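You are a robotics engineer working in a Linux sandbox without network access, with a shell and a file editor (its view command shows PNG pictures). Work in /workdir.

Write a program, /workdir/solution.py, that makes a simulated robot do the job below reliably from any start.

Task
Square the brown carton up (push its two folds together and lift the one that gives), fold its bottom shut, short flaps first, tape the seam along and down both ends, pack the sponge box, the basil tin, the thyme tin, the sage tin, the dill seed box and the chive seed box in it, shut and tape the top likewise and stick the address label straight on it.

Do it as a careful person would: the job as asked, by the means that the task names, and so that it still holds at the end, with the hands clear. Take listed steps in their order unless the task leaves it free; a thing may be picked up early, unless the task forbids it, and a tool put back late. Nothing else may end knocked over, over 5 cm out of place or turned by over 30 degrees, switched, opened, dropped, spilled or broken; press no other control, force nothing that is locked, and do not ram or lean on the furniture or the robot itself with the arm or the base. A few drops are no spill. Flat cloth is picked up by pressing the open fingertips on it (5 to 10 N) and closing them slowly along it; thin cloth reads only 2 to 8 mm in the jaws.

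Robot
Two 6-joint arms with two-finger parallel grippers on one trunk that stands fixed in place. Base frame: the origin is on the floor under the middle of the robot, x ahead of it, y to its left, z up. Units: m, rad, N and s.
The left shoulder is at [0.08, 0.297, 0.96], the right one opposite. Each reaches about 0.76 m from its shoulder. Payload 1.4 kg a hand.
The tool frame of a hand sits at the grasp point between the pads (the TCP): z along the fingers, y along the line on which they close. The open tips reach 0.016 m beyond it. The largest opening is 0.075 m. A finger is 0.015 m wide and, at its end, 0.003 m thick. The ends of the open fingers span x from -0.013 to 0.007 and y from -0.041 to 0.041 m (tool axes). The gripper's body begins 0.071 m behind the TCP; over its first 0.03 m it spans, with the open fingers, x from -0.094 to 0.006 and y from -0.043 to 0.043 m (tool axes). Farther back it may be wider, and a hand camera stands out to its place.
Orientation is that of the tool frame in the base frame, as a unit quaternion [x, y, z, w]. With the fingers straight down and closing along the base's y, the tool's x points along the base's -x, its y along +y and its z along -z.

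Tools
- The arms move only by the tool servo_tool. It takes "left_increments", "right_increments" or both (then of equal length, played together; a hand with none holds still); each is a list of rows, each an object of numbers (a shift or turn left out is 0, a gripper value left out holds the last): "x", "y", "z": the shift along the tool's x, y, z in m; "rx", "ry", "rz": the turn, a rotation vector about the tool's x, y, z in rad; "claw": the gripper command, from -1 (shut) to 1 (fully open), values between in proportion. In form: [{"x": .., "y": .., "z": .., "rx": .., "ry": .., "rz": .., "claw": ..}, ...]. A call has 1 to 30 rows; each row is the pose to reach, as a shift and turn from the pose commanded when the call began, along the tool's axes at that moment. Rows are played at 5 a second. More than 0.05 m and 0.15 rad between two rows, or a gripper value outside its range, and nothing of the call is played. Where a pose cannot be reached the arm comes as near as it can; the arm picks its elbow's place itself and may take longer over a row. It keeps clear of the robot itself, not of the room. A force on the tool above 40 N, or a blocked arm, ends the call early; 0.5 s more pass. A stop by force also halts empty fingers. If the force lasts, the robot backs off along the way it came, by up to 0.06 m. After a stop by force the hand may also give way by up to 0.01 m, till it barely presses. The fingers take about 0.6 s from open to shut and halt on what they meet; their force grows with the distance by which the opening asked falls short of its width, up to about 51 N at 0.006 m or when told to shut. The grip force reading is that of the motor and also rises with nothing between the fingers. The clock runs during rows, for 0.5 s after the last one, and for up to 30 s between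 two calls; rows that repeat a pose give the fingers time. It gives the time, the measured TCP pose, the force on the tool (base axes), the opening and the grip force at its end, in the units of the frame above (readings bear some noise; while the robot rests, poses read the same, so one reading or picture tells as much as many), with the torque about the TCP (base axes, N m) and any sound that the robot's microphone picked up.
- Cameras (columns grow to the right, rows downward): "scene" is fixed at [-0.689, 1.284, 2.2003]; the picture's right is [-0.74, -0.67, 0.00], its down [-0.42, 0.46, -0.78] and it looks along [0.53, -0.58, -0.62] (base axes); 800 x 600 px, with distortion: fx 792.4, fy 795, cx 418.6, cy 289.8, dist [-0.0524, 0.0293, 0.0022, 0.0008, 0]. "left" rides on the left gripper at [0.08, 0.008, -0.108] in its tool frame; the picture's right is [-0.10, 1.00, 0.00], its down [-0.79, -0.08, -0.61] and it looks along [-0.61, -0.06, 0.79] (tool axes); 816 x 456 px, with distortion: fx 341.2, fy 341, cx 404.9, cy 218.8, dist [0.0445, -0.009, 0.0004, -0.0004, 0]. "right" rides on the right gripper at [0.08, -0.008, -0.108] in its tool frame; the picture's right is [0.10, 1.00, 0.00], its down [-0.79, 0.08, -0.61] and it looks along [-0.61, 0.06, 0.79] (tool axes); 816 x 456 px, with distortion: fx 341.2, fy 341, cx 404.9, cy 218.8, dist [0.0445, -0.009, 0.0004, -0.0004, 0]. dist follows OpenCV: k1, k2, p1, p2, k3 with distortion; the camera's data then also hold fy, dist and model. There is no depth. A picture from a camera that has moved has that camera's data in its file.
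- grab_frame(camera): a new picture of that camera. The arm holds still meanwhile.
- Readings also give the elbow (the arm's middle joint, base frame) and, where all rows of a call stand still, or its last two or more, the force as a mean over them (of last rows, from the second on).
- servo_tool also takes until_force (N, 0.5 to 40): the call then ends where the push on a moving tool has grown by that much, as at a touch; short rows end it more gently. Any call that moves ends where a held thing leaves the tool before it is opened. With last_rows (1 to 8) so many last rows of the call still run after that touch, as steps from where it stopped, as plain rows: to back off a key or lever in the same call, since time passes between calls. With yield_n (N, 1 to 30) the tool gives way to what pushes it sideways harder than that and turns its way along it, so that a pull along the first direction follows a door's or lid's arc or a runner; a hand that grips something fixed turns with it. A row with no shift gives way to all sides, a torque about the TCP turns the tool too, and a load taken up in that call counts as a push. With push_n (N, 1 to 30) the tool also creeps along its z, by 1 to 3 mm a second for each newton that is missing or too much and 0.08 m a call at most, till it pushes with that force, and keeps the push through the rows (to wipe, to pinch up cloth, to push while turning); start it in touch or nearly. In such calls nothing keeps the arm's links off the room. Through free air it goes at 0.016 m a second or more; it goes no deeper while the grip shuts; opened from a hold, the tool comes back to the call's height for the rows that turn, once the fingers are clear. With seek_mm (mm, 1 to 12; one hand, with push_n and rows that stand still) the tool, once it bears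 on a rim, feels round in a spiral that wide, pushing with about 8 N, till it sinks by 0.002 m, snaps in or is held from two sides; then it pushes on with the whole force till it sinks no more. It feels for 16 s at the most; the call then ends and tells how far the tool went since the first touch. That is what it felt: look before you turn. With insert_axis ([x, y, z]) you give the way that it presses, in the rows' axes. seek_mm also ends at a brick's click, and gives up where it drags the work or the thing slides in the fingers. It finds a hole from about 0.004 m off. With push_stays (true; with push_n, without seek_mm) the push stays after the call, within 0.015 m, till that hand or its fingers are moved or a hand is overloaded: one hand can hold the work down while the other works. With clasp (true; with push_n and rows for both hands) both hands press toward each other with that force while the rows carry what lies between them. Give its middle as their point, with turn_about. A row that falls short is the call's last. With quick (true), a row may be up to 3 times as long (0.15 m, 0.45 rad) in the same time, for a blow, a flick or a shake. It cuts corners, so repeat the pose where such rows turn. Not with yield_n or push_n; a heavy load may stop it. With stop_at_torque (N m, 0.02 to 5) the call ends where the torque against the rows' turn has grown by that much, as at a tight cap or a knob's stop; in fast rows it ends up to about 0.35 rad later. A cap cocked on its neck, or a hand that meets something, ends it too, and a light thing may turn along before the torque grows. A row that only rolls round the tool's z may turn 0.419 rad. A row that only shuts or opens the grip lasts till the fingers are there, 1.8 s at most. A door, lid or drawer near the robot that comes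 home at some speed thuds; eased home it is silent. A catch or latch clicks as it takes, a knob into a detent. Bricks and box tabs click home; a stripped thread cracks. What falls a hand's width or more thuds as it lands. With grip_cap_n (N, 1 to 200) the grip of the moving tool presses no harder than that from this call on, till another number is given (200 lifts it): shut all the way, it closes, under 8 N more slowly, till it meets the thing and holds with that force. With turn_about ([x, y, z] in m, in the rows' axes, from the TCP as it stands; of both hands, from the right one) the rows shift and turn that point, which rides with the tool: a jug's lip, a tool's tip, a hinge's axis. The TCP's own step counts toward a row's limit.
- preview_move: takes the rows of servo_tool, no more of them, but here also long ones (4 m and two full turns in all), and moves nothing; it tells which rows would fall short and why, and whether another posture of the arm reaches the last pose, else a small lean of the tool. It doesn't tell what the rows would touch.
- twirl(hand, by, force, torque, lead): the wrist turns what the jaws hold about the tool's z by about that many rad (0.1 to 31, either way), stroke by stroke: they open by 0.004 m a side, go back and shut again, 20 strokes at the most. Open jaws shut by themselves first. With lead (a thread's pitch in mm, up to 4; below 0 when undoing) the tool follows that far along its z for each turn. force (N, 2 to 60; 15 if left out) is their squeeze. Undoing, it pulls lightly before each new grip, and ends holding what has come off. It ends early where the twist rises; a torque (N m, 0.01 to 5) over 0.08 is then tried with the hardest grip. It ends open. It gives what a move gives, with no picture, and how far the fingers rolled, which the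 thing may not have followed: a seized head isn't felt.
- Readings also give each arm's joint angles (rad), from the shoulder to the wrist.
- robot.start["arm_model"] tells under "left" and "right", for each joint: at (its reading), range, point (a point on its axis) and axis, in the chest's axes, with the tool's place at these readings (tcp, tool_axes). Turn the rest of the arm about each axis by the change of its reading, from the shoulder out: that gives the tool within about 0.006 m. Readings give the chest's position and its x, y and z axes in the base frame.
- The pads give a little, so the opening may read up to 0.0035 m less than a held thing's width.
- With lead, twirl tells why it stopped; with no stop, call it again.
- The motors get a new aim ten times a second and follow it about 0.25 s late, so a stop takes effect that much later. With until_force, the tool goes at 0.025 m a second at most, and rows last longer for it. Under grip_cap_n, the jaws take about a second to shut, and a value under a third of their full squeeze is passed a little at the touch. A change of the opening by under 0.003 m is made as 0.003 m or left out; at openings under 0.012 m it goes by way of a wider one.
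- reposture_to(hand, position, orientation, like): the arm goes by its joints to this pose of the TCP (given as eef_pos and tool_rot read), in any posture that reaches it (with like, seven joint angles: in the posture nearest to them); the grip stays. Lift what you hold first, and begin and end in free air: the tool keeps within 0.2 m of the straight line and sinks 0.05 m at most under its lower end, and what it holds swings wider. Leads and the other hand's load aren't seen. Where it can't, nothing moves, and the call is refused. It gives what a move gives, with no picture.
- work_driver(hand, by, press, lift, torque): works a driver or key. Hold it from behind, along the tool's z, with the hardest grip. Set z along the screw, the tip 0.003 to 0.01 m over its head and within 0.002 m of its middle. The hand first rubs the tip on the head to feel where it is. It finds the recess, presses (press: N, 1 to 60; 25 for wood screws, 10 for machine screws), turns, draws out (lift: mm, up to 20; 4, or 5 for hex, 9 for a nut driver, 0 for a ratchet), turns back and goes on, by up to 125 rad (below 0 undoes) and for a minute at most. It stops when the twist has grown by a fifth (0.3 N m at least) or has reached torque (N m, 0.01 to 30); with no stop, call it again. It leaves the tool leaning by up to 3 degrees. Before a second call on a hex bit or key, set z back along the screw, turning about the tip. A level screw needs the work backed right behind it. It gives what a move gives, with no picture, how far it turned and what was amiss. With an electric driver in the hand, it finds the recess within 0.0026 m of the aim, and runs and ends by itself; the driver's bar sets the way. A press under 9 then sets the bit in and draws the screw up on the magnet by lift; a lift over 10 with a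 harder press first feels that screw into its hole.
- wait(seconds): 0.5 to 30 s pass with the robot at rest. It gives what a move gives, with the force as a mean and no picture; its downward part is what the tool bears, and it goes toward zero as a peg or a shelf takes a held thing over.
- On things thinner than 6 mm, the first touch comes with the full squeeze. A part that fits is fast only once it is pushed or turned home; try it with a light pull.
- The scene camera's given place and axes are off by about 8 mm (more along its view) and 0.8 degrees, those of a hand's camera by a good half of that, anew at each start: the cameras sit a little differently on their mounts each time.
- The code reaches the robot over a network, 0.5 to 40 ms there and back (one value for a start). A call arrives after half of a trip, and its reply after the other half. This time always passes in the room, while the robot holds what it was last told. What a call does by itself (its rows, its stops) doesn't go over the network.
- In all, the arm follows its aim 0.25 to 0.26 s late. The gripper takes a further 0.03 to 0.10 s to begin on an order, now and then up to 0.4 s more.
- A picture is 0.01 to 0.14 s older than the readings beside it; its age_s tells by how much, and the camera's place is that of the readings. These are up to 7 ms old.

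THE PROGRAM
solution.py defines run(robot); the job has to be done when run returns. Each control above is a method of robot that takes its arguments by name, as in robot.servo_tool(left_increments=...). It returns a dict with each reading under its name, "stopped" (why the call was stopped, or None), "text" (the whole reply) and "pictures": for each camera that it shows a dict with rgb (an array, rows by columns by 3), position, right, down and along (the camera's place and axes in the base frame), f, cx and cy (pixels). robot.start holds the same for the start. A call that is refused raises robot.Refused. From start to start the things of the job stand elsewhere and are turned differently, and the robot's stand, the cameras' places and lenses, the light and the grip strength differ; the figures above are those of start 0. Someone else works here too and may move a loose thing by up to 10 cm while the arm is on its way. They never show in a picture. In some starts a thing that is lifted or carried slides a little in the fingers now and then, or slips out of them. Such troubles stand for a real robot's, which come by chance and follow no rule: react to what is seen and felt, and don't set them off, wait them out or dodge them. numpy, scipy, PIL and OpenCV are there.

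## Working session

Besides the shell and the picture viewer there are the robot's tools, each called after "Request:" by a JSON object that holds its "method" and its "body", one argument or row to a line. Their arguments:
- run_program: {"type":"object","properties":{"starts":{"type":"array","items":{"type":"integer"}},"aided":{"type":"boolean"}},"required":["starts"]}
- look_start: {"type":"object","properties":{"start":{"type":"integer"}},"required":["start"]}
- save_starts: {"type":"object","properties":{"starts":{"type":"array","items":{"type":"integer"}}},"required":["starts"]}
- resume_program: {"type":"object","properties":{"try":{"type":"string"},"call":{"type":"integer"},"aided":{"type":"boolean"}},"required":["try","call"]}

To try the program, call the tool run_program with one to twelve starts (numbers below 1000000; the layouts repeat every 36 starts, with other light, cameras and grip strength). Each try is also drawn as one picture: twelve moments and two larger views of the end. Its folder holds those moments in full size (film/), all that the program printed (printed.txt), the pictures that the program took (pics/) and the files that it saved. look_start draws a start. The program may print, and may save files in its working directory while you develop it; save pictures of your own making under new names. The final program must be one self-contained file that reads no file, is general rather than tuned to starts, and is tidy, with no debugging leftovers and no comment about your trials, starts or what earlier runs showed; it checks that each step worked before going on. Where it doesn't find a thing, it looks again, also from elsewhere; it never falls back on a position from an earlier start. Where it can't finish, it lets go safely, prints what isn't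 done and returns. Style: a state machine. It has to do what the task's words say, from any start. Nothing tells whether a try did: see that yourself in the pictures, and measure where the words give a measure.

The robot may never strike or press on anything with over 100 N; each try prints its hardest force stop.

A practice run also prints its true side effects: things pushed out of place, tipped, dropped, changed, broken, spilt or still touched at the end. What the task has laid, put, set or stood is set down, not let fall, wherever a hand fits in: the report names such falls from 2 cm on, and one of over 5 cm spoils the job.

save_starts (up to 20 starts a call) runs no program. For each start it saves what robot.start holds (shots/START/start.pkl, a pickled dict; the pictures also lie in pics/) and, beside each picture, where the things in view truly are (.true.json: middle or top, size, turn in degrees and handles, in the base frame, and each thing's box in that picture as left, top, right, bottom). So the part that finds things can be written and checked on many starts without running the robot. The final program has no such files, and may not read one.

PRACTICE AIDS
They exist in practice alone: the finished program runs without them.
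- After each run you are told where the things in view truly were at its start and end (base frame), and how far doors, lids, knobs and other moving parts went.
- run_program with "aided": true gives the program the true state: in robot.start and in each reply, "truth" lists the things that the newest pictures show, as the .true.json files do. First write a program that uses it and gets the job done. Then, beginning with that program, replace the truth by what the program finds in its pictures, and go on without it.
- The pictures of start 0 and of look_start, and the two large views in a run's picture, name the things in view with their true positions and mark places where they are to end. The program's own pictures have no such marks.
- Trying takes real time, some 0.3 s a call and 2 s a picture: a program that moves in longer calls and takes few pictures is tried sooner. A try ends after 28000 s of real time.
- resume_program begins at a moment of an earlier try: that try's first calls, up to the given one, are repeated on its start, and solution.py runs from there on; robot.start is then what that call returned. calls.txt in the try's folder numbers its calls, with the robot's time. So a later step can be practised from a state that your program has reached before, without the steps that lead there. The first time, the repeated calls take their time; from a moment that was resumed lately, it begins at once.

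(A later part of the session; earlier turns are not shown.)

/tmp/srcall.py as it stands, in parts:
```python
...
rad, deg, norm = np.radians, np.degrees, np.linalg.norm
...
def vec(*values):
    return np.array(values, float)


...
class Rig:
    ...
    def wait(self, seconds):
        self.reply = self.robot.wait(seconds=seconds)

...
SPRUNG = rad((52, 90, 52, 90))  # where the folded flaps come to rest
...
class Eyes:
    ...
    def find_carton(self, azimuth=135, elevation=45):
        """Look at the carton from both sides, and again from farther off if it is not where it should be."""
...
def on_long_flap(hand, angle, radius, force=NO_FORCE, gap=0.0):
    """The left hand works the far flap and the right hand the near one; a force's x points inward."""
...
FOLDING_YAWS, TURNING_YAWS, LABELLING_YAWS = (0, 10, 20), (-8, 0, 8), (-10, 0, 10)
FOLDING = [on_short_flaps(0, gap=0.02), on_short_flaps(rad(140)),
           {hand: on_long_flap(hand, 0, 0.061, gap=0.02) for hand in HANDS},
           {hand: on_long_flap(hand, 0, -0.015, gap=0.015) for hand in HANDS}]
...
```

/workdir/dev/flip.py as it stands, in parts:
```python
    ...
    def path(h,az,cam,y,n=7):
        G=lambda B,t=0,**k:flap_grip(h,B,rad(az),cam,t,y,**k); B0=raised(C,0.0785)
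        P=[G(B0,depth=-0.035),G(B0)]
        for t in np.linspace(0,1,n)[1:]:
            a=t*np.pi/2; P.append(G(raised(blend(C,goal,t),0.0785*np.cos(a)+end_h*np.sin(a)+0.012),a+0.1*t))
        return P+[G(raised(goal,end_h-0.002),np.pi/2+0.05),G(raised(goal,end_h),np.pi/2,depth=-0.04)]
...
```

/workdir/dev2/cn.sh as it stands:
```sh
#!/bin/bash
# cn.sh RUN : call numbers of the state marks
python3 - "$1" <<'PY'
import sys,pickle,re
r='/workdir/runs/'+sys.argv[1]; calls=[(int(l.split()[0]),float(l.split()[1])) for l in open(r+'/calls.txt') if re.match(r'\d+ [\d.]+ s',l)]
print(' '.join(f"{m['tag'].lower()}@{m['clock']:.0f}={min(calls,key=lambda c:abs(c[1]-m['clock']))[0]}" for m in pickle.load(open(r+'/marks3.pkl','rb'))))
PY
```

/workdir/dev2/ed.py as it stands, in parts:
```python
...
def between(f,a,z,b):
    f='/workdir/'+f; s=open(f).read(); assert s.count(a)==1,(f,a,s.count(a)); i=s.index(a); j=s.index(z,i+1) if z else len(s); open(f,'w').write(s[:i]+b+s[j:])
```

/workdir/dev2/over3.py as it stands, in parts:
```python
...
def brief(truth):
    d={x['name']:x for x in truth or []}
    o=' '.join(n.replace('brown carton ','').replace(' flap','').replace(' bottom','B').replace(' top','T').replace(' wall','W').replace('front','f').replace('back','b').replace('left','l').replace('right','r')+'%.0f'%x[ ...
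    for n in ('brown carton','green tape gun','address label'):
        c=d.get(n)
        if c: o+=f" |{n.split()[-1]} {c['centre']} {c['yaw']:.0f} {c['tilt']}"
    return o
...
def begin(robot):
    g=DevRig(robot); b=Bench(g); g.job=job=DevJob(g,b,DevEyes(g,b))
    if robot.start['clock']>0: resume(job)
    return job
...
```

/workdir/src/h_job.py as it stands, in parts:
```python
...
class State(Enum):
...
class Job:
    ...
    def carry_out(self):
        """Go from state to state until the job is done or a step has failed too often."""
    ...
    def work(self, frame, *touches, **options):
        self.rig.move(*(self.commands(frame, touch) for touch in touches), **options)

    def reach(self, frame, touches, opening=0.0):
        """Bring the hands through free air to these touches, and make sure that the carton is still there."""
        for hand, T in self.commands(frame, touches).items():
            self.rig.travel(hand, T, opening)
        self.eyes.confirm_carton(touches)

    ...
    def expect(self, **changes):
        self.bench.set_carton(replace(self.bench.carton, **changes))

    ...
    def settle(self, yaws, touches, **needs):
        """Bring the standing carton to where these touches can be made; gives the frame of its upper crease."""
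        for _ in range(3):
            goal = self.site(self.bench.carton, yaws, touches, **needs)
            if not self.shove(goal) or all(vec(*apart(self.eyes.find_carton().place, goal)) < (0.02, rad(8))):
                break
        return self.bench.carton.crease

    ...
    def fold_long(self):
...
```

```bash
cd /workdir; cat src/c_rig.py; cat dev2/over3.py; cat dev2/y1.py
```

```text
# ------------------------------------------------------------------ moving

TABLE = 0.74
HEADROOM = 0.0035  # the hands keep this much above their poses, as the arms are stiff upright and would press hard
ROW_TIME = 0.2
NO_FORCE, NO_LOAD = np.zeros(3), np.zeros((0, 4))
SHOULDERS = balls([shoulder(hand) + Z * up for hand in HANDS for up in (-0.04, 0.01)], 0.06)


class Trouble(Exception):
    """A step did not work."""


class Slipped(Trouble):
    """A held thing left the fingers."""


class Rig:
    """Both arms, in calibrated poses, and what they must keep clear of."""

    def __init__(self, robot):
        self.robot = robot
        self.reply = robot.start
        self.errors = {hand: np.zeros(15) for hand in HANDS}
        self.aim = {hand: self.at(hand) for hand in HANDS}
        self.adrift, self.astray = set(HANDS), set()
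        self.loads = dict.fromkeys(HANDS, NO_LOAD)
        self.obstacles = {'table': (pose((0.7, 0, TABLE - 0.3)), vec(0.5, 1.2, 0.3)),
                          'stand': (pose((0, 0, 0.868)), vec(0.14, 0.48, 0.028)),
                          'column': (pose((0, 0, 0.5)), vec(0.1, 0.1, 0.35)),
                          'mast': (pose((-0.04, 0, 1.3)), vec(0.03, 0.03, 0.4))}
        self.random = np.random.default_rng(0)

    def calibrate(self, errors):
        told = {hand: self.told(hand, self.aim[hand]) for hand in HANDS}
        self.errors = dict(zip(HANDS, errors))
        self.aim = {hand: self.true(hand, told[hand]) for hand in HANDS}

    def true(self, hand, T):
        """Where the tool is when the motors read T."""
        q = inverse(hand, T)[0]
        return raised(actual(hand, q, self.errors[hand]) @ inv(forward(hand, q)) @ T, -HEADROOM)

    def told(self, hand, T):
        """What the motors read when the tool is at T."""
        guess = T
        for _ in range(3):
            guess = guess @ inv(self.true(hand, guess)) @ T
        return guess

    def reading(self, hand):
        return pose(self.reply[hand + '_eef_pos'], Rotation.from_quat(self.reply[hand + '_tool_rot']).as_matrix())

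    def at(self, hand):
        return self.true(hand, self.reading(hand))

    def tip(self, hand):
        return apply(self.at(hand), FINGERTIP)

    def joints(self, hand):
        return np.delete(self.reply[hand + '_joint angles'], 2)

    def width(self, hand):
        return self.reply[hand + '_gripper_width']

    def force(self, hand):
        return np.array(self.reply[hand + '_contact_force'])

    def margin(self, hand, T):
        """How far the joints keep from their limits with the tool at T."""
        return inverse(hand, self.told(hand, T))[1]

    def anchor(self, hand):
        """Moves count from the commanded pose, which is not known after a stop: set it to where the hand is."""
        with contextlib.suppress(self.robot.Refused):
            reply, T = self.reply, self.at(hand)
            self.reply = self.robot.reposture_to(hand=hand, position=list(reply[hand + '_eef_pos']), like=list(reply[hand + '_joint angles']),
                                                 orientation=list(reply[hand + '_tool_rot']))
            self.aim[hand] = T
            if not self.reply['stopped']:
                self.adrift.discard(hand)
                self.astray.discard(hand)

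    def play(self, rows, opening=None, **options):
        """Play rows of {hand: pose}; opening is {hand: metres between the jaws}, with 0 for shut."""
        elbows = [[inverse(hand, self.told(hand, T))[0][2] for T in (self.aim[hand], rows[-1][hand])] for hand in rows[0]]
        if any(min(ends) < STRETCHED and np.ptp(ends) > 0.05 for ends in elbows):
            rows = rows + rows[-1:] * 10
        while rows:
            for hand in self.adrift & set(rows[0]):
                self.anchor(hand)
            sent = {hand: [reachable(hand, self.told(hand, row[hand])) for row in rows[:30]] for hand in rows[0]}
            increments = {}
            for hand, poses in sent.items():
                back = inv(self.told(hand, self.aim[hand]))
                steps = [np.r_[D[:3, 3], rotvec(D[:3, :3])].tolist() for D in (back @ T for T in poses)]
                claw = {'claw': min(2 * float(opening[hand]) / JAW - 1, 1)} if hand in (opening or ()) else {}
                increments[hand + '_increments'] = [dict(zip(('x', 'y', 'z', 'rx', 'ry', 'rz'), s), **claw) for s in steps]
            try:
                self.reply = self.robot.servo_tool(**increments, **options)
            except self.robot.Refused as refusal:
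                raise Trouble(f'a move was refused: {refusal}')
            stopped = self.reply['stopped']
            short = re.search(r'out of reach.*?row (\d+).*?short by ([\d.]+) m and ([\d.]+) rad', self.reply['text'])
            slip = re.search(r'row (\d+).*left the tool', stopped or '')
            played = int((slip or short).group(1)) if slip or short else min(len(rows), 30)
            nearly = short and float(short.group(2)) <= 0.012 and float(short.group(3)) <= 0.1
            for hand, poses in sent.items():
                self.aim[hand] = self.at(hand) if stopped else self.true(hand, poses[played - 1])
            if stopped or short:
                (self.astray if nearly and not stopped else self.adrift).update(sent)
            if slip and any(len(self.loads[hand]) for hand in sent):
                raise Slipped('what was held slipped from the fingers')
            if short and not nearly or stopped and not slip:
                raise Trouble('a hand met something' if stopped else 'a pose was out of reach')
            rows = rows[played:]

    def move(self, *stops, speed=0.1, turn=0.5, dwell=0, **options):
        """Move the hands together in straight lines through stops of {hand: pose}."""
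        rows, last = [], {hand: self.aim[hand] for stop in stops for hand in stop}
        for stop in stops:
            goal = {**last, **stop}
            seconds = max(max(vec(*apart(last[hand], goal[hand])) / (speed, turn)) for hand in goal)
            count = max(1, int(np.ceil(seconds / ROW_TIME - 0.01)))
            rows += [{hand: blend(last[hand], goal[hand], k / count) for hand in goal} for k in range(1, count + 1)]
            last = goal
        self.play(rows + [last] * dwell, **options)

    def follow(self, hand, *poses, **options):
        self.move(*({hand: T} for T in poses), **options)

    def grip(self, hand, opening, force=200):
        self.play([{hand: self.aim[hand]}] * 5, {hand: opening}, grip_cap_n=force)

    def wait(self, seconds):
        self.reply = self.robot.wait(seconds=seconds)

    def picture(self, hand):
        return self.robot.grab_frame(camera=hand)['pictures'][hand]

    def parts(self, hand):
        T, links = arm_parts(hand, inverse(hand, self.at(hand))[0])
        return links + [carried(T, part) for part in hand_parts(round(self.width(hand), 3))]

    def shape(self, hand, q, width=None, bare=False):
        T, links = arm_parts(hand, q)
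        tool = hand_parts(round(self.width(hand) if width is None else width, 3))
        return np.concatenate([*links, carried(T, np.concatenate([*tool, NO_LOAD if bare else self.loads[hand]]))])

    def gaps(self, spheres, boxes):
        return np.min([box_distance(spheres[:, :3], *box) for box in boxes], axis=0) - spheres[:, 3]

    def around(self, ignore=()):
        return [box for name, box in self.obstacles.items() if not name.startswith(ignore)]

    def clearance(self, hand, q, width=None, ignore=(), other=None):
        """The least distance of an arm from the obstacles and the other arm's spheres, and from the shoulders below its elbow."""
        spheres = self.shape(hand, q, width)
        gap = min(self.gaps(spheres, self.around(ignore)).min(), between(spheres[5:], SHOULDERS))
        if other is None:
            return gap
        return min(gap, between(spheres, other) - 0.01)

    def eased(self, hand, T, point, boxes, width=0.0, room=0.01, hold=1.0):
        """The pose near T that is within reach and leaves room to the boxes; a point of the tool is held in place."""
        def moved(x):
            return T @ pose(point) @ nudge(x) @ pose(-point)

        def faults(x):
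            q, margins = solve(hand, moved(x))
            tight = np.maximum(room - self.gaps(self.shape(hand, q, width, bare=True), boxes), 0)
            return np.r_[hold * x[:3], 0.025 * x[3:], tight, 0.3 * np.maximum(0.08 - margins, 0)]

        if not faults(np.zeros(6)).any():
            return T
        return moved(least_squares(faults, np.zeros(6), x_scale=[0.1] * 3 + [1] * 3, max_nfev=20, ftol=1e-3).x)

    def poised(self, hand, T, force=NO_FORCE, point=FINGERTIP, width=0.0):
        """The command that has a point of the tool, placed as at T, exert a force on the carton."""
        T = self.eased(hand, T, point, self.around(('carton', 'table')), width, room=0.008, hold=5)
        return pressing(hand, T, force, point)

    def standing(self, hand):
        return self.shape(hand, inverse(hand, self.at(hand))[0])

    def plan(self, hand, start, goal, width):
        """Joint waypoints from start to goal that keep clear of everything, or None."""
        other = self.standing(OTHER[hand])
        ends = [(q, self.clearance(hand, q, width, other=other)) for q in (start, goal)]

        def length(a, b):
            return norm((a - b) * LEVERS, axis=-1)

        def free(a, b):
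            for q in np.linspace(a, b, int(length(a, b) / 0.015) + 2)[1:]:
                need = min(0.035, *(gap + 0.15 * length(q, end) for end, gap in ends)) - 0.004
                if self.clearance(hand, q, width, other=other) < need:
                    return False
            return True

        if free(start, goal):
            return [start, goal]
        trees = [[start]], [[goal]]
        low = np.maximum(np.minimum(start, goal) - 0.9, LIMITS[:, 0] + 0.09)
        high = np.minimum(np.maximum(start, goal) + 0.9, LIMITS[:, 1] - 0.09)
        for attempt in range(1500):
            grown, far = trees[attempt % 2], trees[1 - attempt % 2]
            sample = self.random.uniform(low, high)
            branch = min(grown, key=lambda path: length(path[-1], sample))
            q = branch[-1] + (sample - branch[-1]) * min(1, 0.12 / length(branch[-1], sample))
            if not free(branch[-1], q):
                continue
            grown.append(branch + [q])
            near = min(far, key=lambda path: length(path[-1], q))
            if free(q, near[-1]):
                path = (grown[-1] + near[::-1])[::-1 if attempt % 2 else 1]
                short = [start]
                while len(path) > 1:
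                    skip = next(k for k in range(len(path) - 1, 0, -1) if k == 1 or free(path[0], path[k]))
                    path = path[skip:]
                    short.append(path[0])
                return short
        return None

    def travel(self, hand, T, opening=None, speed=0.22, dwell=0):
        """Take a hand through free air to T, setting its jaws on the way."""
        if hand in self.astray | self.adrift:
            self.anchor(hand)
        T = self.true(hand, reachable(hand, self.told(hand, T)))
        width = max(self.width(hand), opening or 0)
        path = self.plan(hand, inverse(hand, self.aim[hand])[0], inverse(hand, T)[0], width)
        if path is None:
            raise Trouble(f'no free way for the {hand} hand')
        rows = []
        for a, b in zip(path, path[1:]):
            fine = [forward(hand, q) for q in np.linspace(a, b, 21)]
            seconds = 20 * max(max(vec(*apart(A, B)) / (speed, 3 * speed)) for A, B in zip(fine, fine[1:]))
            pace = np.ones(int(seconds / ROW_TIME) + 3)
            pace[[1, -2]], pace[[0, -1]] = 0.7, 0.35
            rows += [{hand: forward(hand, a + (b - a) * t)} for t in np.cumsum(pace) / pace.sum()]
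        self.play(rows + rows[-1:] * dwell, None if opening is None else {hand: opening})

    def back_off(self, hand, room=0.03):
        """Draw a hand straight away from whatever it is near."""
        for _ in range(3):
            T, other = self.at(hand), self.standing(OTHER[hand])

            def clear(T):
                q, margin = inverse(hand, T)
                return self.clearance(hand, q, other=other) + min(margin, 0)

            if clear(T) > room:
                return
            ways = [Z, -T[:3, 2]] + [unit(Rz(a) @ vec(1, 0, up)) for a in rad(range(0, 360, 45)) for up in (0.2, 1.2)]
            way = max(ways, key=lambda way: sum(clear(shifted(T, way * step)) for step in (0.01, 0.02, 0.04)))
            with contextlib.suppress(Trouble):
                self.follow(hand, shifted(T, way * 0.04), speed=0.06)


# ---- development overlay
import pickle,glob,time,os,sys,traceback
np.set_printoptions(precision=4, suppress=True, linewidth=200)
V=vec; SH=-1
class DevRig(Rig):
    keep=False
    def __init__(s,robot):
        s.truth={}; s.fresh={}; s.n=0; s.marks=[]; s.verbose=False; Rig.__init__(s,robot); s.note(robot.start); s.fake=type(robot).__name__=='Fake'
    def note(s,r):
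        for t in r.get('truth') or []:
            s.truth[t['name']]=t
    def play(s,rows,*a,**k):
        where=[f for f in traceback.extract_stack() if f.name not in ('play','move','follow','work','travel','reach','grip','roll','go','come_over')][-1]
        m={h:min(s.margin(h,r[h]) for r in rows[::3]+rows[-1:]) for h in rows[0]}
        for h in m:
            if m[h]<-0.03 and s.fake: print('  limit',h,round(m[h],2),where.name,where.lineno)
        if s.fake:
            for h in rows[0]:
                g=min((s.gap(h,r[h]) for r in rows[::2]+rows[-1:]),key=lambda x:x[1])
                if g[1]<2: print('  gap',h,g,where.name,where.lineno)
        try: Rig.play(s,rows,*a,**k)
        finally:
            s.note(s.reply); log(s,where)
        if 'left the tool' in (s.reply['stopped'] or ''): print('[slip',round(s.reply['clock']),where.name,end='] ')
        if s.reply.get('sound'): print('[sound',round(s.reply['clock']),s.reply['sound'],where.name,end='] ')
    def grip(s,h,opening,**k):
        Rig.grip(s,h,opening,**k); f=sys._getframe(1)
        if s.fake and opening==0 and f.f_code.co_name in ('take_gun','pick'):
            s.robot.w[h]=f.f_locals['ware'].size[1] if 'ware' in f.f_locals else 0.022; s.reply=s.robot.rep()
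    def pic(s,c,tag=''):
        r=s.robot.grab_frame(camera=c); s.note(r); p=r['pictures'][c]
        if c in HANDS:
            C=s.at(c)@camera_mount(c,s.errors[c]); p=dict(p,position=C[:3,3],right=C[:3,0],down=C[:3,1],along=C[:3,2])
        p['hands']={h:(s.at(h),s.width(h)) for h in HANDS}; p['truth']=r.get('truth'); p['cam']=c; p['tag']=str(tag); s.n+=1; s.fresh={t['name']:t for t in r.get('truth') or []}
        s.keep and pickle.dump(p,open('shot%02d.pkl'%s.n,'wb')); return p
    def picture(s,h):
        if s.fake: return dict(rgb=np.zeros((4,4,3),np.uint8),f=341,fy=341,cx=400,cy=220,dist=[0]*5)
        r=s.robot.grab_frame(camera=h); s.note(r); s.fresh={t['name']:t for t in r.get('truth') or []}; return r['pictures'][h]
    def gap(s,h,T,ignore=('carton','table','tray','gun','board')):
        sp=s.shape(h,inverse(h,T)[0]); d={n:s.gaps(sp,[b]).min() for n,b in s.obstacles.items() if not n.startswith(ignore) and not n.endswith(('tin','box'))}
        n=min(d,key=d.get); return n,round(d[n]*1e3)
def brief(truth):
    d={x['name']:x for x in truth or []}
    o=' '.join(n.replace('brown carton ','').replace(' flap','').replace(' bottom','B').replace(' top','T').replace(' wall','W').replace('front','f').replace('back','b').replace('left','l').replace('right','r')+'%.0f'%x['now'] for n,x in sorted(d.items()) if 'now' in x)
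    for n in ('brown carton','green tape gun','address label'):
        c=d.get(n)
        if c: o+=f" |{n.split()[-1]} {c['centre']} {c['yaw']:.0f} {c['tilt']}"
    return o
def rolling(g):
    j=getattr(g,'job',None)
    if not j or j.hold is None or not j.bench.carton or j.bench.carton.lie is Lie.TUBE: return ''
    B=j.bench.carton.crease; G=inv(B)@g.at(RIGHT)@inv(j.hold); p=apply(G,ROLLER)-(0,0,0.003)
    return f" R{(p*1e3).round().astype(int).tolist()}L{deg(np.arctan2(-G[1,0],-G[2,0])):.0f}f{(B[:3,:3].T@g.force(RIGHT)).round().astype(int).tolist()}".replace('F','f') if norm(p)<0.2 else ''
def log(g,where):
    with open('log.txt','a') as f:
        r=g.reply; f.write(f"{r['clock']:.1f} {where.name}:{where.lineno} {brief(r.get('truth'))} "+' '.join(f"{h[0]}{(apply(g.at(h),FINGERTIP)*1e3).round().astype(int).tolist()}F{np.round(g.force(h)).astype(int).tolist()}w{g.width(h)*1e3:.0f}" for h in HANDS)+rolling(g)+(' STOP '+r['stopped'] if r['stopped'] else '')+''.join(re.findall(r'out of reach.*',r['text']))+'\n')
def lookat(h,eye,target,roll):
    f=unit(V(*target)-V(*eye)); return pose(eye,axes(f,np.cross(Z+1e-3*X,f))@Rz(roll))@inv(camera_mount(h))
def peek(g,h,eye,target,tag=''):
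    other=g.standing(OTHER[h]); best=[]
    for a in np.arange(0,6.28,0.2):
        T=lookat(h,eye,target,a)@camera_mount(h)@pose(R=Rx(-0.3))@inv(camera_mount(h)); q,m=inverse(h,T)
        best.append((min(m-0.08,0)*3+min(g.clearance(h,q,other=other),0.04)*10-0.02*norm(q-inverse(h,g.aim[h])[0]),a,T))
    sc,a,T=max(best,key=lambda x:x[0]); g.travel(h,T); return g.pic(h,tag)
def frozen(v): return dict(png=cv2.imencode('.png',v.rgb)[1],hand=v.hand,q=v.q,opening=v.opening,other_arm=v.other_arm,lens=v.lens,dist=v.dist,pose=v.pose)
def plain(c): return c and (c.place,c.lie.name,c.opening,c.flaps)
def note(g,text):
    with open('log.txt','a') as f: f.write(f"{g.reply['clock']:.1f} # {text}\n")
def true_carton(g):
    t=g.truth; c=t.get('brown carton')
    if not c or 'brown carton' not in g.fresh: return None
    now=lambda n,d=np.nan: rad(t['brown carton '+n]['now']) if 'brown carton '+n in g.fresh else d
    z,tilt=c['centre'][2],c['tilt']; opening=now('left wall',now('right wall',np.pi-now('back wall',np.pi/2))); yaw=wrap(rad(c['yaw']+90),np.pi); P=standing_at(*c['centre'][:2],yaw)
    if tilt<20: return Carton(P,Lie.TUBE,opening)
    if tilt>160: return Carton(P@pose((0,SH*0.0762*np.cos(opening),0)),Lie.ON_SIDE,opening)
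    if z>0.83: return Carton(P@pose((0.0762,SH*0.0762*np.cos(opening),0)),Lie.BOTTOM_UP,opening,V(*[now(n+' bottom flap') for n in ('back','left','front','right')]))
    return Carton(P@pose((-0.0762,SH*0.0762*np.cos(opening),0)),Lie.UPRIGHT,opening,V(*[now(n+' top flap') for n in ('front','left','back','right')]))
def off(A,B): D=inv(A)@B; return np.r_[D[:2,3]*1e3,deg(yaw_of(D))].round().astype(int).tolist()
def tell_carton(c): return f"{c.lie.name} {c.place[:2,3].round(3)} yaw {deg(yaw_of(c.place)):.0f} open {deg(c.opening):.0f} {deg(c.flaps).round()}"
_best=best; LAST=[None]
def best(fits): LAST[0]=_best(fits); return LAST[0]
class DevEyes(Eyes):
    count=0; taken=None
    def snap(s,h):
        v=Eyes.snap(s,h)
        if s.taken is not None: s.taken.append(v)
        return v
def watched(name,kind):
    def f(s,*a,**k):
        g,b=s.rig,s.bench
        if s.taken is not None: return getattr(Eyes,name)(s,*a,**k)
        s.taken=[]; before=dict(guesses=[plain(c) for c in b.cartons],gun0=b.gun,wares0=dict(b.wares)); t0=time.process_time(); r='TROUBLE'
        try: r=getattr(Eyes,name)(s,*a,**k); return r
        finally:
            views,s.taken=s.taken,None; t=g.truth; x=''
            if kind in ('carton','ends') and not isinstance(r,str):
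                c=true_carton(g); x=tell_carton(b.carton)+f" dz {s.sight.values[3]*1e3:.0f} vs guess {off(before['guesses'][0][0],b.carton.place)}"+(f" ERR {off(c.place,b.carton.place)} {c.lie.name*(c.lie!=b.carton.lie)} {deg(c.opening):.0f} {deg(c.flaps).round()}" if c else '')
            if kind=='ends': x+=f" bare {r} "+str([round(float(s.taped(side,d)),2) for side in (-1,1) for d in (0.012,0.032,0.05)])
            if kind=='gun' and 'green tape gun' in g.fresh: u=t['green tape gun']; x=f"moved {off(before['gun0'],b.gun)} ERR {off(standing_at(*u['centre'][:2],rad(u['yaw'])),b.gun)}"
            if kind=='ware':
                w=a[0]; x=f"{w.name} moved {off(before['wares0'][w.name],b.wares[w.name])}"
                if w.name in g.fresh: u=t[w.name]; x+=f" ERR {off(standing_at(*u['centre'][:2],yaw_of(b.wares[w.name])),b.wares[w.name])[:2]} {0 if w.round else deg(wrap(yaw_of(b.wares[w.name])-rad(u['yaw']+90*(w.name[0]=='c')),np.pi)):.0f}"
            if kind in ('hold','hanging'): x=str((LAST[0].values*np.r_[1e3,1e3,57.3,1e3,57.3][:len(LAST[0].values)]).round(1))
            note(g,f"{kind} n{len(views)} share {LAST[0].share if LAST[0] and kind not in ('confirm','survey') else 0:.2f} cpu {time.process_time()-t0:.0f} {x} {r if isinstance(r,str) else ''}")
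            s.count+=1; pickle.dump(dict(kind=kind,clock=g.reply['clock'],views=[frozen(v) for v in views],truth=g.truth,fresh=list(g.fresh),carton=plain(b.carton),gun=b.gun,station=b.station,tray=b.tray,at={h:g.at(h) for h in HANDS},errors=g.errors,args=[v.name if isinstance(v,Ware) else v if isinstance(v,np.ndarray) else None for v in a],**before),open('look%03d_%s.pkl'%(s.count,kind),'wb'))
    setattr(DevEyes,name,f)
for n,k in dict(survey='survey',find_carton='carton',confirm_carton='confirm',sees_bare_end='ends',find_gun='gun',find_hold='hold',find_ware='ware',find_wares='wares',find_label='label',find_hanging_label='hanging').items(): watched(n,k)
def mark(job):
    g,b=job.rig,job.bench
    g.marks.append(pickle.loads(pickle.dumps(dict(clock=g.reply['clock'],pos=g.reply['right_eef_pos']+g.reply['left_eef_pos'] if isinstance(g.reply['left_eef_pos'],list) else [*g.reply['right_eef_pos'],*g.reply['left_eef_pos']],tag=job.state.name,rig=dict(errors=g.errors,aim=g.aim,loads=g.loads,truth=g.truth),obstacles=g.obstacles,
        bench={k:getattr(b,k) for k in ('marks','station','gun','tray','wares')},cartons=[plain(c) for c in b.cartons],packed=len(job.packed),strips={k.name:v for k,v in job.strips.items()},job={k:getattr(job,k) for k in ('hold','tape_lacking','squeeze','fold_height','spreads')})))); pickle.dump(g.marks,open('marks3.pkl','wb'))
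def resume(job):
    g,b,r=job.rig,job.bench,job.rig.robot.start; p=[*r['right_eef_pos'],*r['left_eef_pos']]
    ms=[(abs(m['clock']-r['clock'])+100*norm(V(*p)-m['pos']),f,m) for f in sorted(glob.glob('/workdir/runs/*/marks3.pkl'))[-40:] for m in pickle.load(open(f,'rb'))]
    d,f,m=min(ms,key=lambda x:x[0]); print('resumed',f[14:-11],m['tag'],round(m['clock']),round(d,1))
    g.errors,g.loads,g.truth=m['rig']['errors'],m['rig']['loads'],m['rig']['truth']; g.aim={h:g.at(h) for h in HANDS}; g.obstacles.update(m['obstacles']); b.__dict__.update(m['bench']); job.__dict__.update(m['job'])
    b.set_carton(*[Carton(c[0],Lie[c[1]],c[2],c[3]) for c in m['cartons']]); job.packed=WARES[:m['packed']]; job.strips=Counter({Lie[k]:v for k,v in m['strips'].items()}); job.state=State[m['tag']]
class DevJob(Job):
    last=None; until=()
    def recover(s,e):
        print('  at',round(s.rig.reply['clock']),' '.join(f'{x.name}:{x.lineno}' for x in traceback.extract_tb(e.__traceback__)[2:] if x.name not in ('play','move','f'))); note(s.rig,f'TROUBLE {e}'); return Job.recover(s,e)
def staged(name):
    def f(s):
        if s.state in s.until: return State.DONE
        if s.bench.carton: mark(s)
        note(s.rig,f'STATE {name} {s.attempt}')
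        if s.state is not s.last: print(s.state.name,round(s.rig.reply['clock']),end='; ',flush=True); s.last=s.state
        return getattr(Job,name)(s)
    setattr(DevJob,name,f)
for st in State:
    if st is not State.DONE: staged(st.name.lower())
def begin(robot):
    g=DevRig(robot); b=Bench(g); g.job=job=DevJob(g,b,DevEyes(g,b))
    if robot.start['clock']>0: resume(job)
    return job
def run(robot):
    job=begin(robot)
    if robot.start['clock']>0: job.eyes.find_carton()
    job.carry_out(); job.until=(); job.leave(); print('END',job.state.name,round(job.rig.reply['clock']),'cpu',round(time.process_time()))

def run(robot):
    job=begin(robot); g=job.rig; g.keep=True; job.eyes.find_carton(); B=job.bench.carton.crease
    hand,other,stop=LEFT,RIGHT,-0.015
    def folding(angle, pressed=True):
        radius = 0.061 - angle / 9000
        push = 4.4 * min(1, angle / 12) * vec(np.cos(rad(angle)), 0, -np.sin(rad(angle)) - 0.3) * pressed
        return {hand: on_long_flap(hand, rad(angle), radius, -8 * Z if angle == 90 and pressed else push),
                other: on_long_flap(other, rad(1.6 * push[0]) * (stop > 0), stop, push * X, gap=0.002 * (angle == 90))}
    job.reach(B, {other: on_long_flap(other, 0, max(stop, 0.01), gap=0.022), hand: on_long_flap(hand, 0, 0.061, gap=0.022)})
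    job.work(B, {other: on_long_flap(other, 0, stop, gap=0.015)})
    for a in (0,6,12,20,30,45,60):
        job.work(B,folding(a),speed=0.04); 
        if a in (12,30,60): g.pic('scene',a); g.pic(LEFT,a)
        print(a,*[(apply(inv(B),g.tip(h))*1e3).round() for h in HANDS],g.joints(LEFT).round(2),brief(list(g.truth.values())).split('|gun')[0])
```

```bash
cd /workdir; cat > /tmp/e1.py <<'EOF'
import sys; sys.path.insert(0,'dev2')
from ed import *
between('src/h_job.py','    def fold_long(self):','    # ---- taping','''    def fold_long(self):
        """Both flaps go down together, or the carton would slide; a hand whose flap is down already backs the wall."""
        standing = dict(zip(HANDS, self.bench.carton.flaps[::2] < rad(40)))
        if not any(standing.values()):
            return State.TAPE
        B = self.settle(FOLDING_YAWS, FOLDING)

        def folding(angle, force=0.0, gap=0.0):
            push = force * min(1, angle / 12) * vec(np.cos(rad(angle)), 0, -np.sin(rad(angle)) - 0.3)
            return {hand: on_long_flap(hand, rad(angle), 0.061 - angle / 9000, push, gap) if standing[hand] else
                    on_long_flap(hand, 0, -0.015, push * X, gap + 0.002 * (angle == 90)) for hand in HANDS}

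        self.reach(B, {hand: on_long_flap(hand, 0, 0.061 if standing[hand] else 0.01, gap=0.022) for hand in HANDS})
        self.work(B, folding(0, gap=0.015), *(folding(angle, 4.4) for angle in (0, 6, 12, 20, 30)), speed=0.02)
        self.work(B, *(folding(angle, 4.4) for angle in (45, 60, 75, 88)), folding(90, 6.2), speed=0.03)
        self.rig.wait(7)
        self.work(B, *(folding(angle, gap=0.004) for angle in (80, 65, 50, 35, 20)), folding(15, gap=0.022), speed=0.06)
        self.expect(flaps=SPRUNG)
        self.eyes.find_carton()
        return State.FOLD_LONG

''')
EOF
python3 /tmp/e1.py; cat dev2/ed.py; grep -n "HANDS *=" src/*.py; cat dev2/mk3.sh; cat > dev2/y2.py <<'EOF'

def run(robot):
    job=begin(robot); g=job.rig; job.eyes.find_carton(); job.until=(State.TAPE,); job.carry_out(); print(brief(list(g.truth.values())))
EOF
dev2/mk3.sh dev2/y2.py; dev2/cn.sh 100_start8; sed -n '/def fold_long/,/taping/p' src/h_job.py
```

```text
def sub(f,a,b):
    f='/workdir/'+f; s=open(f).read(); assert s.count(a)==1,(f,a,s.count(a)); open(f,'w').write(s.replace(a,b))
def between(f,a,z,b):
    f='/workdir/'+f; s=open(f).read(); assert s.count(a)==1,(f,a,s.count(a)); i=s.index(a); j=s.index(z,i+1) if z else len(s); open(f,'w').write(s[:i]+b+s[j:])
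src/b_arms.py:3:LEFT, RIGHT = HANDS = ('left', 'right')
#!/bin/bash
cd /workdir; cat src/[a-z]_*.py dev2/over3.py "$@" > solution.py
square@159=100 square@270=130 square@354=162 square@421=182 square@488=203 stand@496=205 stand@545=221 fold_short@545=221 fold_short@665=257 fold_long@665=257 fold_long@742=279 fold_long@791=293 fold_long@878=318 fold_long@977=348 fold_long@1082=379 fold_long@1172=405 fold_long@1252=430 tape@1252=430 check_tape@1448=510 turn@1496=527 turn@1539=540 turn@1578=552 pack@1578=552 pack@1695=593 pack@1750=615 pack@1796=633 pack@1841=652 pack@1888=671 pack@1932=689 fold_short@1932=689 fold_short@2076=729 fold_long@2076=729 fold_long@2160=753 tape@2160=753 check_tape@2344=821 return_gun@2390=838 return_gun@2418=851 label@2418=851 label@2497=883 done@2497=883
    def fold_long(self):
        """Both flaps go down together, or the carton would slide; a hand whose flap is down already backs the wall."""
        standing = dict(zip(HANDS, self.bench.carton.flaps[::2] < rad(40)))
        if not any(standing.values()):
            return State.TAPE
        B = self.settle(FOLDING_YAWS, FOLDING)

        def folding(angle, force=0.0, gap=0.0):
            push = force * min(1, angle / 12) * vec(np.cos(rad(angle)), 0, -np.sin(rad(angle)) - 0.3)
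            return {hand: on_long_flap(hand, rad(angle), 0.061 - angle / 9000, push, gap) if standing[hand] else
                    on_long_flap(hand, 0, -0.015, push * X, gap + 0.002 * (angle == 90)) for hand in HANDS}

        self.reach(B, {hand: on_long_flap(hand, 0, 0.061 if standing[hand] else 0.01, gap=0.022) for hand in HANDS})
        self.work(B, folding(0, gap=0.015), *(folding(angle, 4.4) for angle in (0, 6, 12, 20, 30)), speed=0.02)
        self.work(B, *(folding(angle, 4.4) for angle in (45, 60, 75, 88)), folding(90, 6.2), speed=0.03)
        self.rig.wait(7)
        self.work(B, *(folding(angle, gap=0.004) for angle in (80, 65, 50, 35, 20)), folding(15, gap=0.022), speed=0.06)
        self.expect(flaps=SPRUNG)
        self.eyes.find_carton()
        return State.FOLD_LONG

    # ---- taping
```

```bash
cd /workdir; cat src/f_eyes.py
```

```text
# ------------------------------------------------------------------ looking

# Where anything may be until the table has been seen.
UNSEEN = {'unseen things': (pose((0.65, 0, TABLE)), vec(0.42, 0.8, 0.1)),
          'unseen poster': (pose((0.8, 0.05, TABLE), Ry(POSTER_LEAN)), vec(0.2, 0.42, 0.5)),
          'unseen wall': (pose((0.5, -0.68, 1.2)), vec(1, 0.2, 1))}
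REST = {LEFT: pose((0.29, 0.46, 0.99), Rz(0.4) @ DOWN), RIGHT: pose((0.33, -0.33, 0.98), DOWN)}


class Eyes:
    """Takes the hands' cameras to where they can see a thing, and tells the bench where it is."""

    def __init__(self, rig, bench):
        self.rig, self.bench = rig, bench
        self.sight = None

    def snap(self, hand):
        rig = self.rig
        picture = rig.picture(hand)
        return View(picture, hand, rig.joints(hand), rig.errors[hand], rig.width(hand), rig.parts(OTHER[hand]))

    def vantage(self, hand, centre, distance, azimuth, elevation):
        """A free pose in which the hand's camera sees a point from about this far, this side and this high."""
        rig, back = self.rig, inv(camera_mount(hand))
        other, now = rig.standing(OTHER[hand]), inverse(hand, rig.aim[hand])[0]
        changes = grid(rad(range(-75, 76, 15)), rad(range(-24, 25, 12)), (-0.15, 0, 0.15), rad(range(-75, 76, 25)))
        found = []
        for cost, (turn, rise, far, roll) in sorted(zip(norm(changes * (1, 1.3, 2, 0.4), axis=1), changes.tolist())):
            if found and cost > min(found)[0]:
                break
            R = Rz(azimuth + turn) @ Ry(-elevation - rise)
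            T = pose(centre + R[:, 0] * distance * (1 + far), axes(-R[:, 0], R[:, 1]) @ Rz(roll) @ Rx(-0.15)) @ back
            q, margin = inverse(hand, rig.told(hand, T)) if inverse(hand, T)[1] > 0 else (None, 0)
            if margin > 0.06 and q[2] > STRETCHED and rig.clearance(hand, q, JAW, other=other) > 0.035:
                found.append((cost + 0.5 * norm((q - now) * LEVERS), len(found), T))
        return min(found)[2] if found else None

    def look(self, centre, distance, ways):
        """Pictures of a point by {hand: (azimuth, elevation)}, with the azimuth counted toward the hand's side."""
        for hand, (azimuth, elevation) in ways.items():
            T = self.vantage(hand, centre, distance, SIDE[hand] * rad(azimuth), rad(elevation))
            try:
                if T is not None:
                    self.rig.travel(hand, T, JAW, dwell=2)
            except Trouble:
                self.rig.back_off(hand)
        return [self.snap(hand) for hand in ways]

    def tour(self, hand, count):
        """Pictures of the leaflet behind the work, from postures as different as there is room for."""
        rig, postures, views = self.rig, [], []
        other, mount = rig.standing(OTHER[hand]), camera_mount(hand)
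        while len(postures) < count:
            place = rig.random.uniform((0.3, -0.12, 0.88), (0.55, 0.4, 1.1)) * (1, SIDE[hand], 1)
            T = pose(place, rot(rig.random.normal(0, 0.5, 3)) @ Ry(-0.45) @ DOWN)
            (q, margin), C = inverse(hand, T), T @ mount
            if margin > 0.15 and unit((0.66, 0.05, 0.8) - C[:3, 3]) @ C[:3, 2] > 0.88 and rig.clearance(hand, q, other=other) > 0.05:
                postures.append(q)
        while postures:
            q = postures.pop(int(norm(postures - rig.joints(hand), axis=1).argmin()))
            with contextlib.suppress(Trouble):
                rig.travel(hand, forward(hand, q), dwell=2)
                views.append(self.snap(hand))
        return views

    def calibrate(self, aside):
        """Look the table over with both hands and learn the arms' errors; gives the views of the table and the marks seen."""
        rig, table, views = self.rig, [], []
        rig.obstacles.update(UNSEEN)
        rig.travel(RIGHT, REST[RIGHT])
        for hand, side in SIDE.items():
            for across, azimuth, elevation in ((0.37, 180, 65), (0.37, 235, 50), (0.2, 180, 55), (0.02, 180, 62), (0.02, 125, 55)):
                table += self.look(vec(0.47, across * side, TABLE), 0.4, {hand: (azimuth + aside, elevation)})
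            views += self.tour(hand, 18)
            rig.travel(hand, REST[hand])
        errors, marks = adjust(table + views, find_tracks(table + views))
        rig.calibrate(errors)
        return table, marks

    def survey(self, aside):
        self.furnish(*self.calibrate(aside))
        self.bench.forget('unseen')

    def furnish(self, views, marks):
        """Find the things on the table, and correct the arms' height by how high they seem to lie."""
        rig, bench = self.rig, self.bench
        sweep = carton_fit(Carton(standing_at(0.46, 0.07, 0)), views).swept(0.2, 0.6, 6)
        flat = best(fit.polished([0.01, 0.01, 0.05, 0.01] + [1e-6] * 5) for fit in sweep)
        gun = gun_in(views[3:9], standing_at(0.48, -0.3, 0), 0.25, height=0.01)
        if min(flat.share, gun.share + 0.05) < 0.35:
            raise Trouble('the carton or the tape gun is not to be seen')
        lift = -(2 * flat.values[3] + gun.values[3]) / 3
        rig.calibrate([rig.errors[hand] + lift * np.eye(15)[8] for hand in HANDS])
        for view in views:
            view.pose = raised(view.pose, lift)
        poster, tray = poster_in(views, marks + Z * lift), tray_in(views, (0.48, 0.37), 0.25)
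        bench.set_poster(standing_at(*poster.values[:3]))
        bench.set_tray(standing_at(*tray.values[:3]))
        bench.set_station(standing_at(*gun.values[:3], GUN_HEIGHT))
        bench.set_gun(bench.station)
        bench.set_carton(carton_of(flat))
        bench.stands_on_table(*bench.carton.box)

    def find_carton(self, azimuth=135, elevation=45):
        """Look at the carton from both sides, and again from farther off if it is not where it should be."""
        bench = self.bench
        for farther, turn, rise in ((0, 0, 0), (0.03, 20, 12), (0.08, -15, 8), (0.12, 35, 20)):
            guess, (middle, half) = bench.carton, bench.carton.box
            ways = {hand: (azimuth + turn + side * deg(yaw_of(middle)) / 2, elevation + rise) for hand, side in SIDE.items()}
            views = self.look(middle[:3, 3], max(0.36, 0.3 + 0.8 * half[2]) + farther, ways)
            for reach in 0.04, 0.13 + farther:
                self.sight = carton_in(views, bench.cartons, reach)
                if self.sight.share > 0.33:
                    bench.set_carton(carton_of(self.sight))
                    if apart(bench.carton.place, guess.place)[0] < 0.06:
                        return bench.carton
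                    break
        raise Trouble('the carton is not to be seen')

    def confirm_carton(self, hands):
        """Someone may have moved the carton while the hands were on their way."""
        carton, sizes = self.bench.carton, [0.004, 0.004, 0.02, 0.002, 0.02] + [0.03] * 4
        guess = carton_fit(carton, [self.snap(hand) for hand in hands])
        here = guess.polished(sizes)
        if here.share < 0.25:
            there = best(fit.polished(sizes) for fit in guess.swept(0.11, 0.35, 4, width=7))
            moved = carton_of(there)
            if there.share > max(0.25, here.share + 0.1) and there.merit > here.merit + 100 and apart(moved.place, carton.place)[0] > 0.012:
                self.bench.set_carton(moved, carton)
                raise Trouble('the carton has been moved')

    def contrast(self, points, normal, offsets):
        """How much warmer in colour the carton was last seen at some points than beside them; all is in its crease's frame."""
        B = raised(carton_of(self.sight).crease, self.sight.values[3])
        here, *beside = (warmth(self.sight, apply(B, points + offset), B[:3, :3] @ normal) for offset in (0, *offsets))
        return here - np.fmin.reduce(beside)

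    def taped(self, side, depth):
        """How much warmer in colour one of the carton's ends is just inside the tape's edges than just outside, so far down."""
        edges = [self.contrast(grid([0.015 * half], [side * END], vec(-0.003, 0, 0.003) - depth), Y * side, [0.019 * half * X]) for half in (-1, 1)]
        return np.fmax.reduce(np.concatenate(edges).mean(1))

    def sees_bare_end(self):
        self.find_carton(azimuth=105, elevation=30)
        return any(self.taped(side, depth) < 0.075 for side in (-1, 1) for depth in (0.012, 0.032))

    def sees_label_on_carton(self):
        spots = apply(LABEL_PLACE, grid((-0.04, -0.02, 0, 0.02, 0.04), (0, 0.02), [0]))
        return (np.fmin.reduce(self.contrast(spots, Z, [spots * (-2, 0, 0)])) < -0.2).sum() >= 4

    def search(self, hand, place):
        """Pictures in which to look for a thing, and how far from its place: from where the hand is, then from farther and farther."""
        yield [self.snap(hand)], 0.13
        for distance, azimuth in ((0.26, 180), (0.32, 130), (0.38, 220)):
            yield self.look(place[:3, 3], distance, {hand: (azimuth, 65)}), 0.6 * distance

    def find_gun(self):
        for views, reach in self.search(RIGHT, self.bench.gun):
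            fit = gun_in(views, self.bench.gun, reach)
            if fit.share > 0.4:
                self.bench.set_gun(standing_at(*fit.values[:3], GUN_HEIGHT))
                return self.bench.gun
        raise Trouble('the tape gun is not to be seen')

    def find_hold(self, hold, trusting):
        """How the gun sits in the right hand, where it may have slid; on trust it sits as it was taken."""
        G, slides = self.rig.at(RIGHT) @ inv(hold), np.arange(-0.018, 0.007, 0.006)

        def slid(values):
            return pose((values[0], values[3], values[1]), Ry(values[2]))

        fit = held_in([self.snap(hand) for hand in HANDS], lambda values: [(solid, G @ slid(values) @ T) for solid, T in GUN_PARTS],
                      grid(slides, slides, [0], [0]), (0.005, 0.005, 0.03, 0.001))
        if fit.share > 0.4:
            return inv(slid(fit.values * (1, 1, 1, 0) - (0.003, 0.002, 0, 0))) @ hold
        if not trusting:
            raise Trouble('the tape gun does not sit well in the hand')
        return hold

    def spot_ware(self, ware, views, reach):
        """Whether these views show a ware; of the yaws that it looks alike in, it keeps the nearest to its last one."""
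        last = self.bench.wares[ware.name]
        fit = ware_in(views, ware, last[:2, 3], reach, self.bench.tray)
        if fit is None or fit.share < 0.33:
            return False
        middle = fit.model(fit.values * (1, 1, 1, 0))[0][1]
        turn = 0 if ware.round else wrap(yaw_of(middle) - yaw_of(last), np.pi)
        self.bench.set_ware(ware, pose(middle[:3, 3], Rz(yaw_of(last) + turn)))
        return True

    def find_wares(self, wares):
        views = [view for azimuth in (150, 210) for view in self.look(self.bench.tray[:3, 3], 0.27, {LEFT: (azimuth, 70)})]
        for ware in wares:
            self.spot_ware(ware, views, 0.13)

    def find_ware(self, ware):
        if any(self.spot_ware(ware, *found) for found in self.search(LEFT, self.bench.wares[ware.name])):
            return self.bench.wares[ware.name]
        raise Trouble(f'the {ware.name} is not to be seen')

    def find_label(self):
        guess = self.bench.station @ LABEL_ON_FEEDER
        for azimuth, elevation in ((190, 60), (215, 70), (170, 75)):
            views = self.look(guess[:3, 3], 0.22, {RIGHT: (azimuth, elevation)})
            fit = fitted(rigid([(SHEET, pose())], guess[2, 3] - TABLE), views, [(*guess[:2, 3], yaw_of(guess))], 0.04, 0.2)
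            if fit.share > 0.5:
                return standing_at(*fit.values[:3], guess[2, 3])
        raise Trouble('the label is not to be seen')

    def find_hanging_label(self, B):
        """How to shift the crease's frame so that the label, hanging over the carton, comes down in its place."""
        end = raised(LABEL_PLACE, 0.035) @ pose(X * LABEL[0])

        def model(values):
            return [(SHEET, B @ end @ pose((*values[:2], values[3]), Ry(values[4]) @ Rz(values[2])) @ pose(-X * LABEL[0]))]

        starts = grid((-0.012, 0, 0.012), np.linspace(-0.016, 0.016, 5), (-0.15, 0, 0.15), (-0.01, 0, 0.01), [rad(52)])
        fit = held_in([self.snap(LEFT)], model, starts, (0.005, 0.005, 0.05, 0.005, 0.05))
        if fit.share < 0.38:
            raise Trouble('the hand missed the label')
        return end @ inv(standing_at(*fit.values[:3], 0)) @ inv(end)
```

Request:
{"method": "resume_program", "body": {
  "try": "100_start8",
  "call": 257,
  "aided": true
}}

```text
start 8: the program ran to its end; ended at 785 s after 34 calls; force stops 1, the hardest at 40 N; side effects: none; picture: runs/102_start8/film.png
truly, at the start (base frame, m): brown carton middle [0.419, 0.025, 0.742], turned -106.0 degrees; sponge box middle [0.544, 0.351, 0.77], turned -97.0 degrees; brown carton inside top [0.376, 0.037, 0.818], turned -106.0 degrees; basil tin middle [0.36, 0.283, 0.765], turned -107.0 degrees; thyme tin middle [0.447, 0.269, 0.765], turned -99.0 degrees; sage tin middle [0.534, 0.255, 0.765], turned -91.0 degrees; dill seed box middle [0.374, 0.379, 0.761], turned -102.0 degrees; chive seed box middle [0.455, 0.366, 0.761], turned -100.0 degrees; address label middle [0.493, -0.498, 0.824], turned -94.0 degrees; brown carton back bottom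 flap middle [0.292, -0.094, 0.751], turned to 0.0 degrees (shut 90.0, open 0.0); brown carton front bottom flap middle [0.333, 0.05, 0.742], turned to 0.0 degrees (shut 90.0, open 0.0); brown carton left bottom flap middle [0.347, 0.082, 0.748], turned to 0.0 degrees (shut 90.0, open 0.0); goods board middle [0.455, 0.318, 0.744], turned -99.0 degrees; brown carton back wall middle [0.377, -0.119, 0.751], turned to 178.0 degrees (shut 90.0, open 0.0); brown carton left wall middle [0.429, 0.059, 0.748], turned to 2.0 degrees (shut 90.0, open 0.0); brown carton back top flap middle [0.462, -0.144, 0.751], turned to 0.0 degrees (shut 90.0, open 0.0)
truly, at the end (base frame, m): brown carton middle [0.26, -0.12, 0.866], turned -71.0 degrees; sponge box middle [0.551, 0.384, 0.77], turned -100.0 degrees; basil tin middle [0.365, 0.326, 0.765], turned -110.0 degrees; thyme tin middle [0.439, 0.318, 0.765], turned -103.0 degrees; sage tin middle [0.536, 0.288, 0.765], turned -95.0 degrees; dill seed box middle [0.383, 0.421, 0.761], turned -105.0 degrees; chive seed box middle [0.464, 0.403, 0.761], turned -103.0 degrees; address label middle [0.493, -0.498, 0.824], turned -94.0 degrees; brown carton left bottom flap middle [0.309, -0.029, 0.912], turned to 92.1 degrees (shut 90.0, open 0.0); brown carton front bottom flap middle [0.289, -0.11, 0.94], turned to 52.6 degrees (shut 90.0, open 0.0); brown carton right bottom flap middle [0.359, -0.168, 0.912], turned to 92.1 degrees (shut 90.0, open 0.0); brown carton left wall middle [0.298, 0.008, 0.866], turned to 87.4 degrees (shut 90.0, open 0.0); brown carton back bottom flap middle [0.379, -0.086, 0.94], turned to 52.6 degrees (shut 90.0, open 0.0); brown carton right wall middle [0.37, -0.204, 0.866], turned to 87.4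 degrees (shut 90.0, open 0.0); brown carton back wall middle [0.408, -0.077, 0.866], turned to 92.6 degrees (shut 90.0, open 0.0); brown carton left top flap middle [0.298, 0.008, 0.782], turned to 0.0 degrees (shut 90.0, open 0.0)
truly, parts that move: brown carton back bottom flap turns from 90 (shut) to 0 (open) degrees: 0 at the start, -9 to 90.4 on the way, 52.6 at the end; brown carton front bottom flap turns from 90 (shut) to 0 (open) degrees: 0 at the start, -7.8 to 90.4 on the way, 52.6 at the end; brown carton left bottom flap turns from 90 (shut) to 0 (open) degrees: 0 at the start, 0 to 153.3 on the way, 92.1 at the end; brown carton back wall turns from 90 (shut) to 0 (open) degrees: 178 at the start, 45 to 178 on the way, 92.6 at the end; brown carton left wall turns from 90 (shut) to 0 (open) degrees: 2 at the start, 2 to 135.1 on the way, 87.4 at the end; brown carton back top flap turns from 90 (shut) to 0 (open) degrees: 0 at the start, -2.3 to 3.5 on the way, -2.3 at the end; brown carton left top flap turns from 90 (shut) to 0 (open) degrees: 0 at the start, 0 to 0 on the way, 0 at the end; brown carton front top flap turns from 90 (shut) to 0 (open) degrees: 0 at the start, 0 to 1.6 on the way, 1 at the end
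resumed 100_start8 FOLD_SHORT 665 0.0
FOLD_SHORT 671; FOLD_LONG 671; bB53 bT-2 bW93 fB53 fT1 lB92 lT0 lW87 rB92 rT0 rW87 |carton [0.26, -0.12, 0.866] -71 90 |gun [0.508, -0.362, 0.778] -4 0 |label [0.493, -0.498, 0.824] -94 0
```

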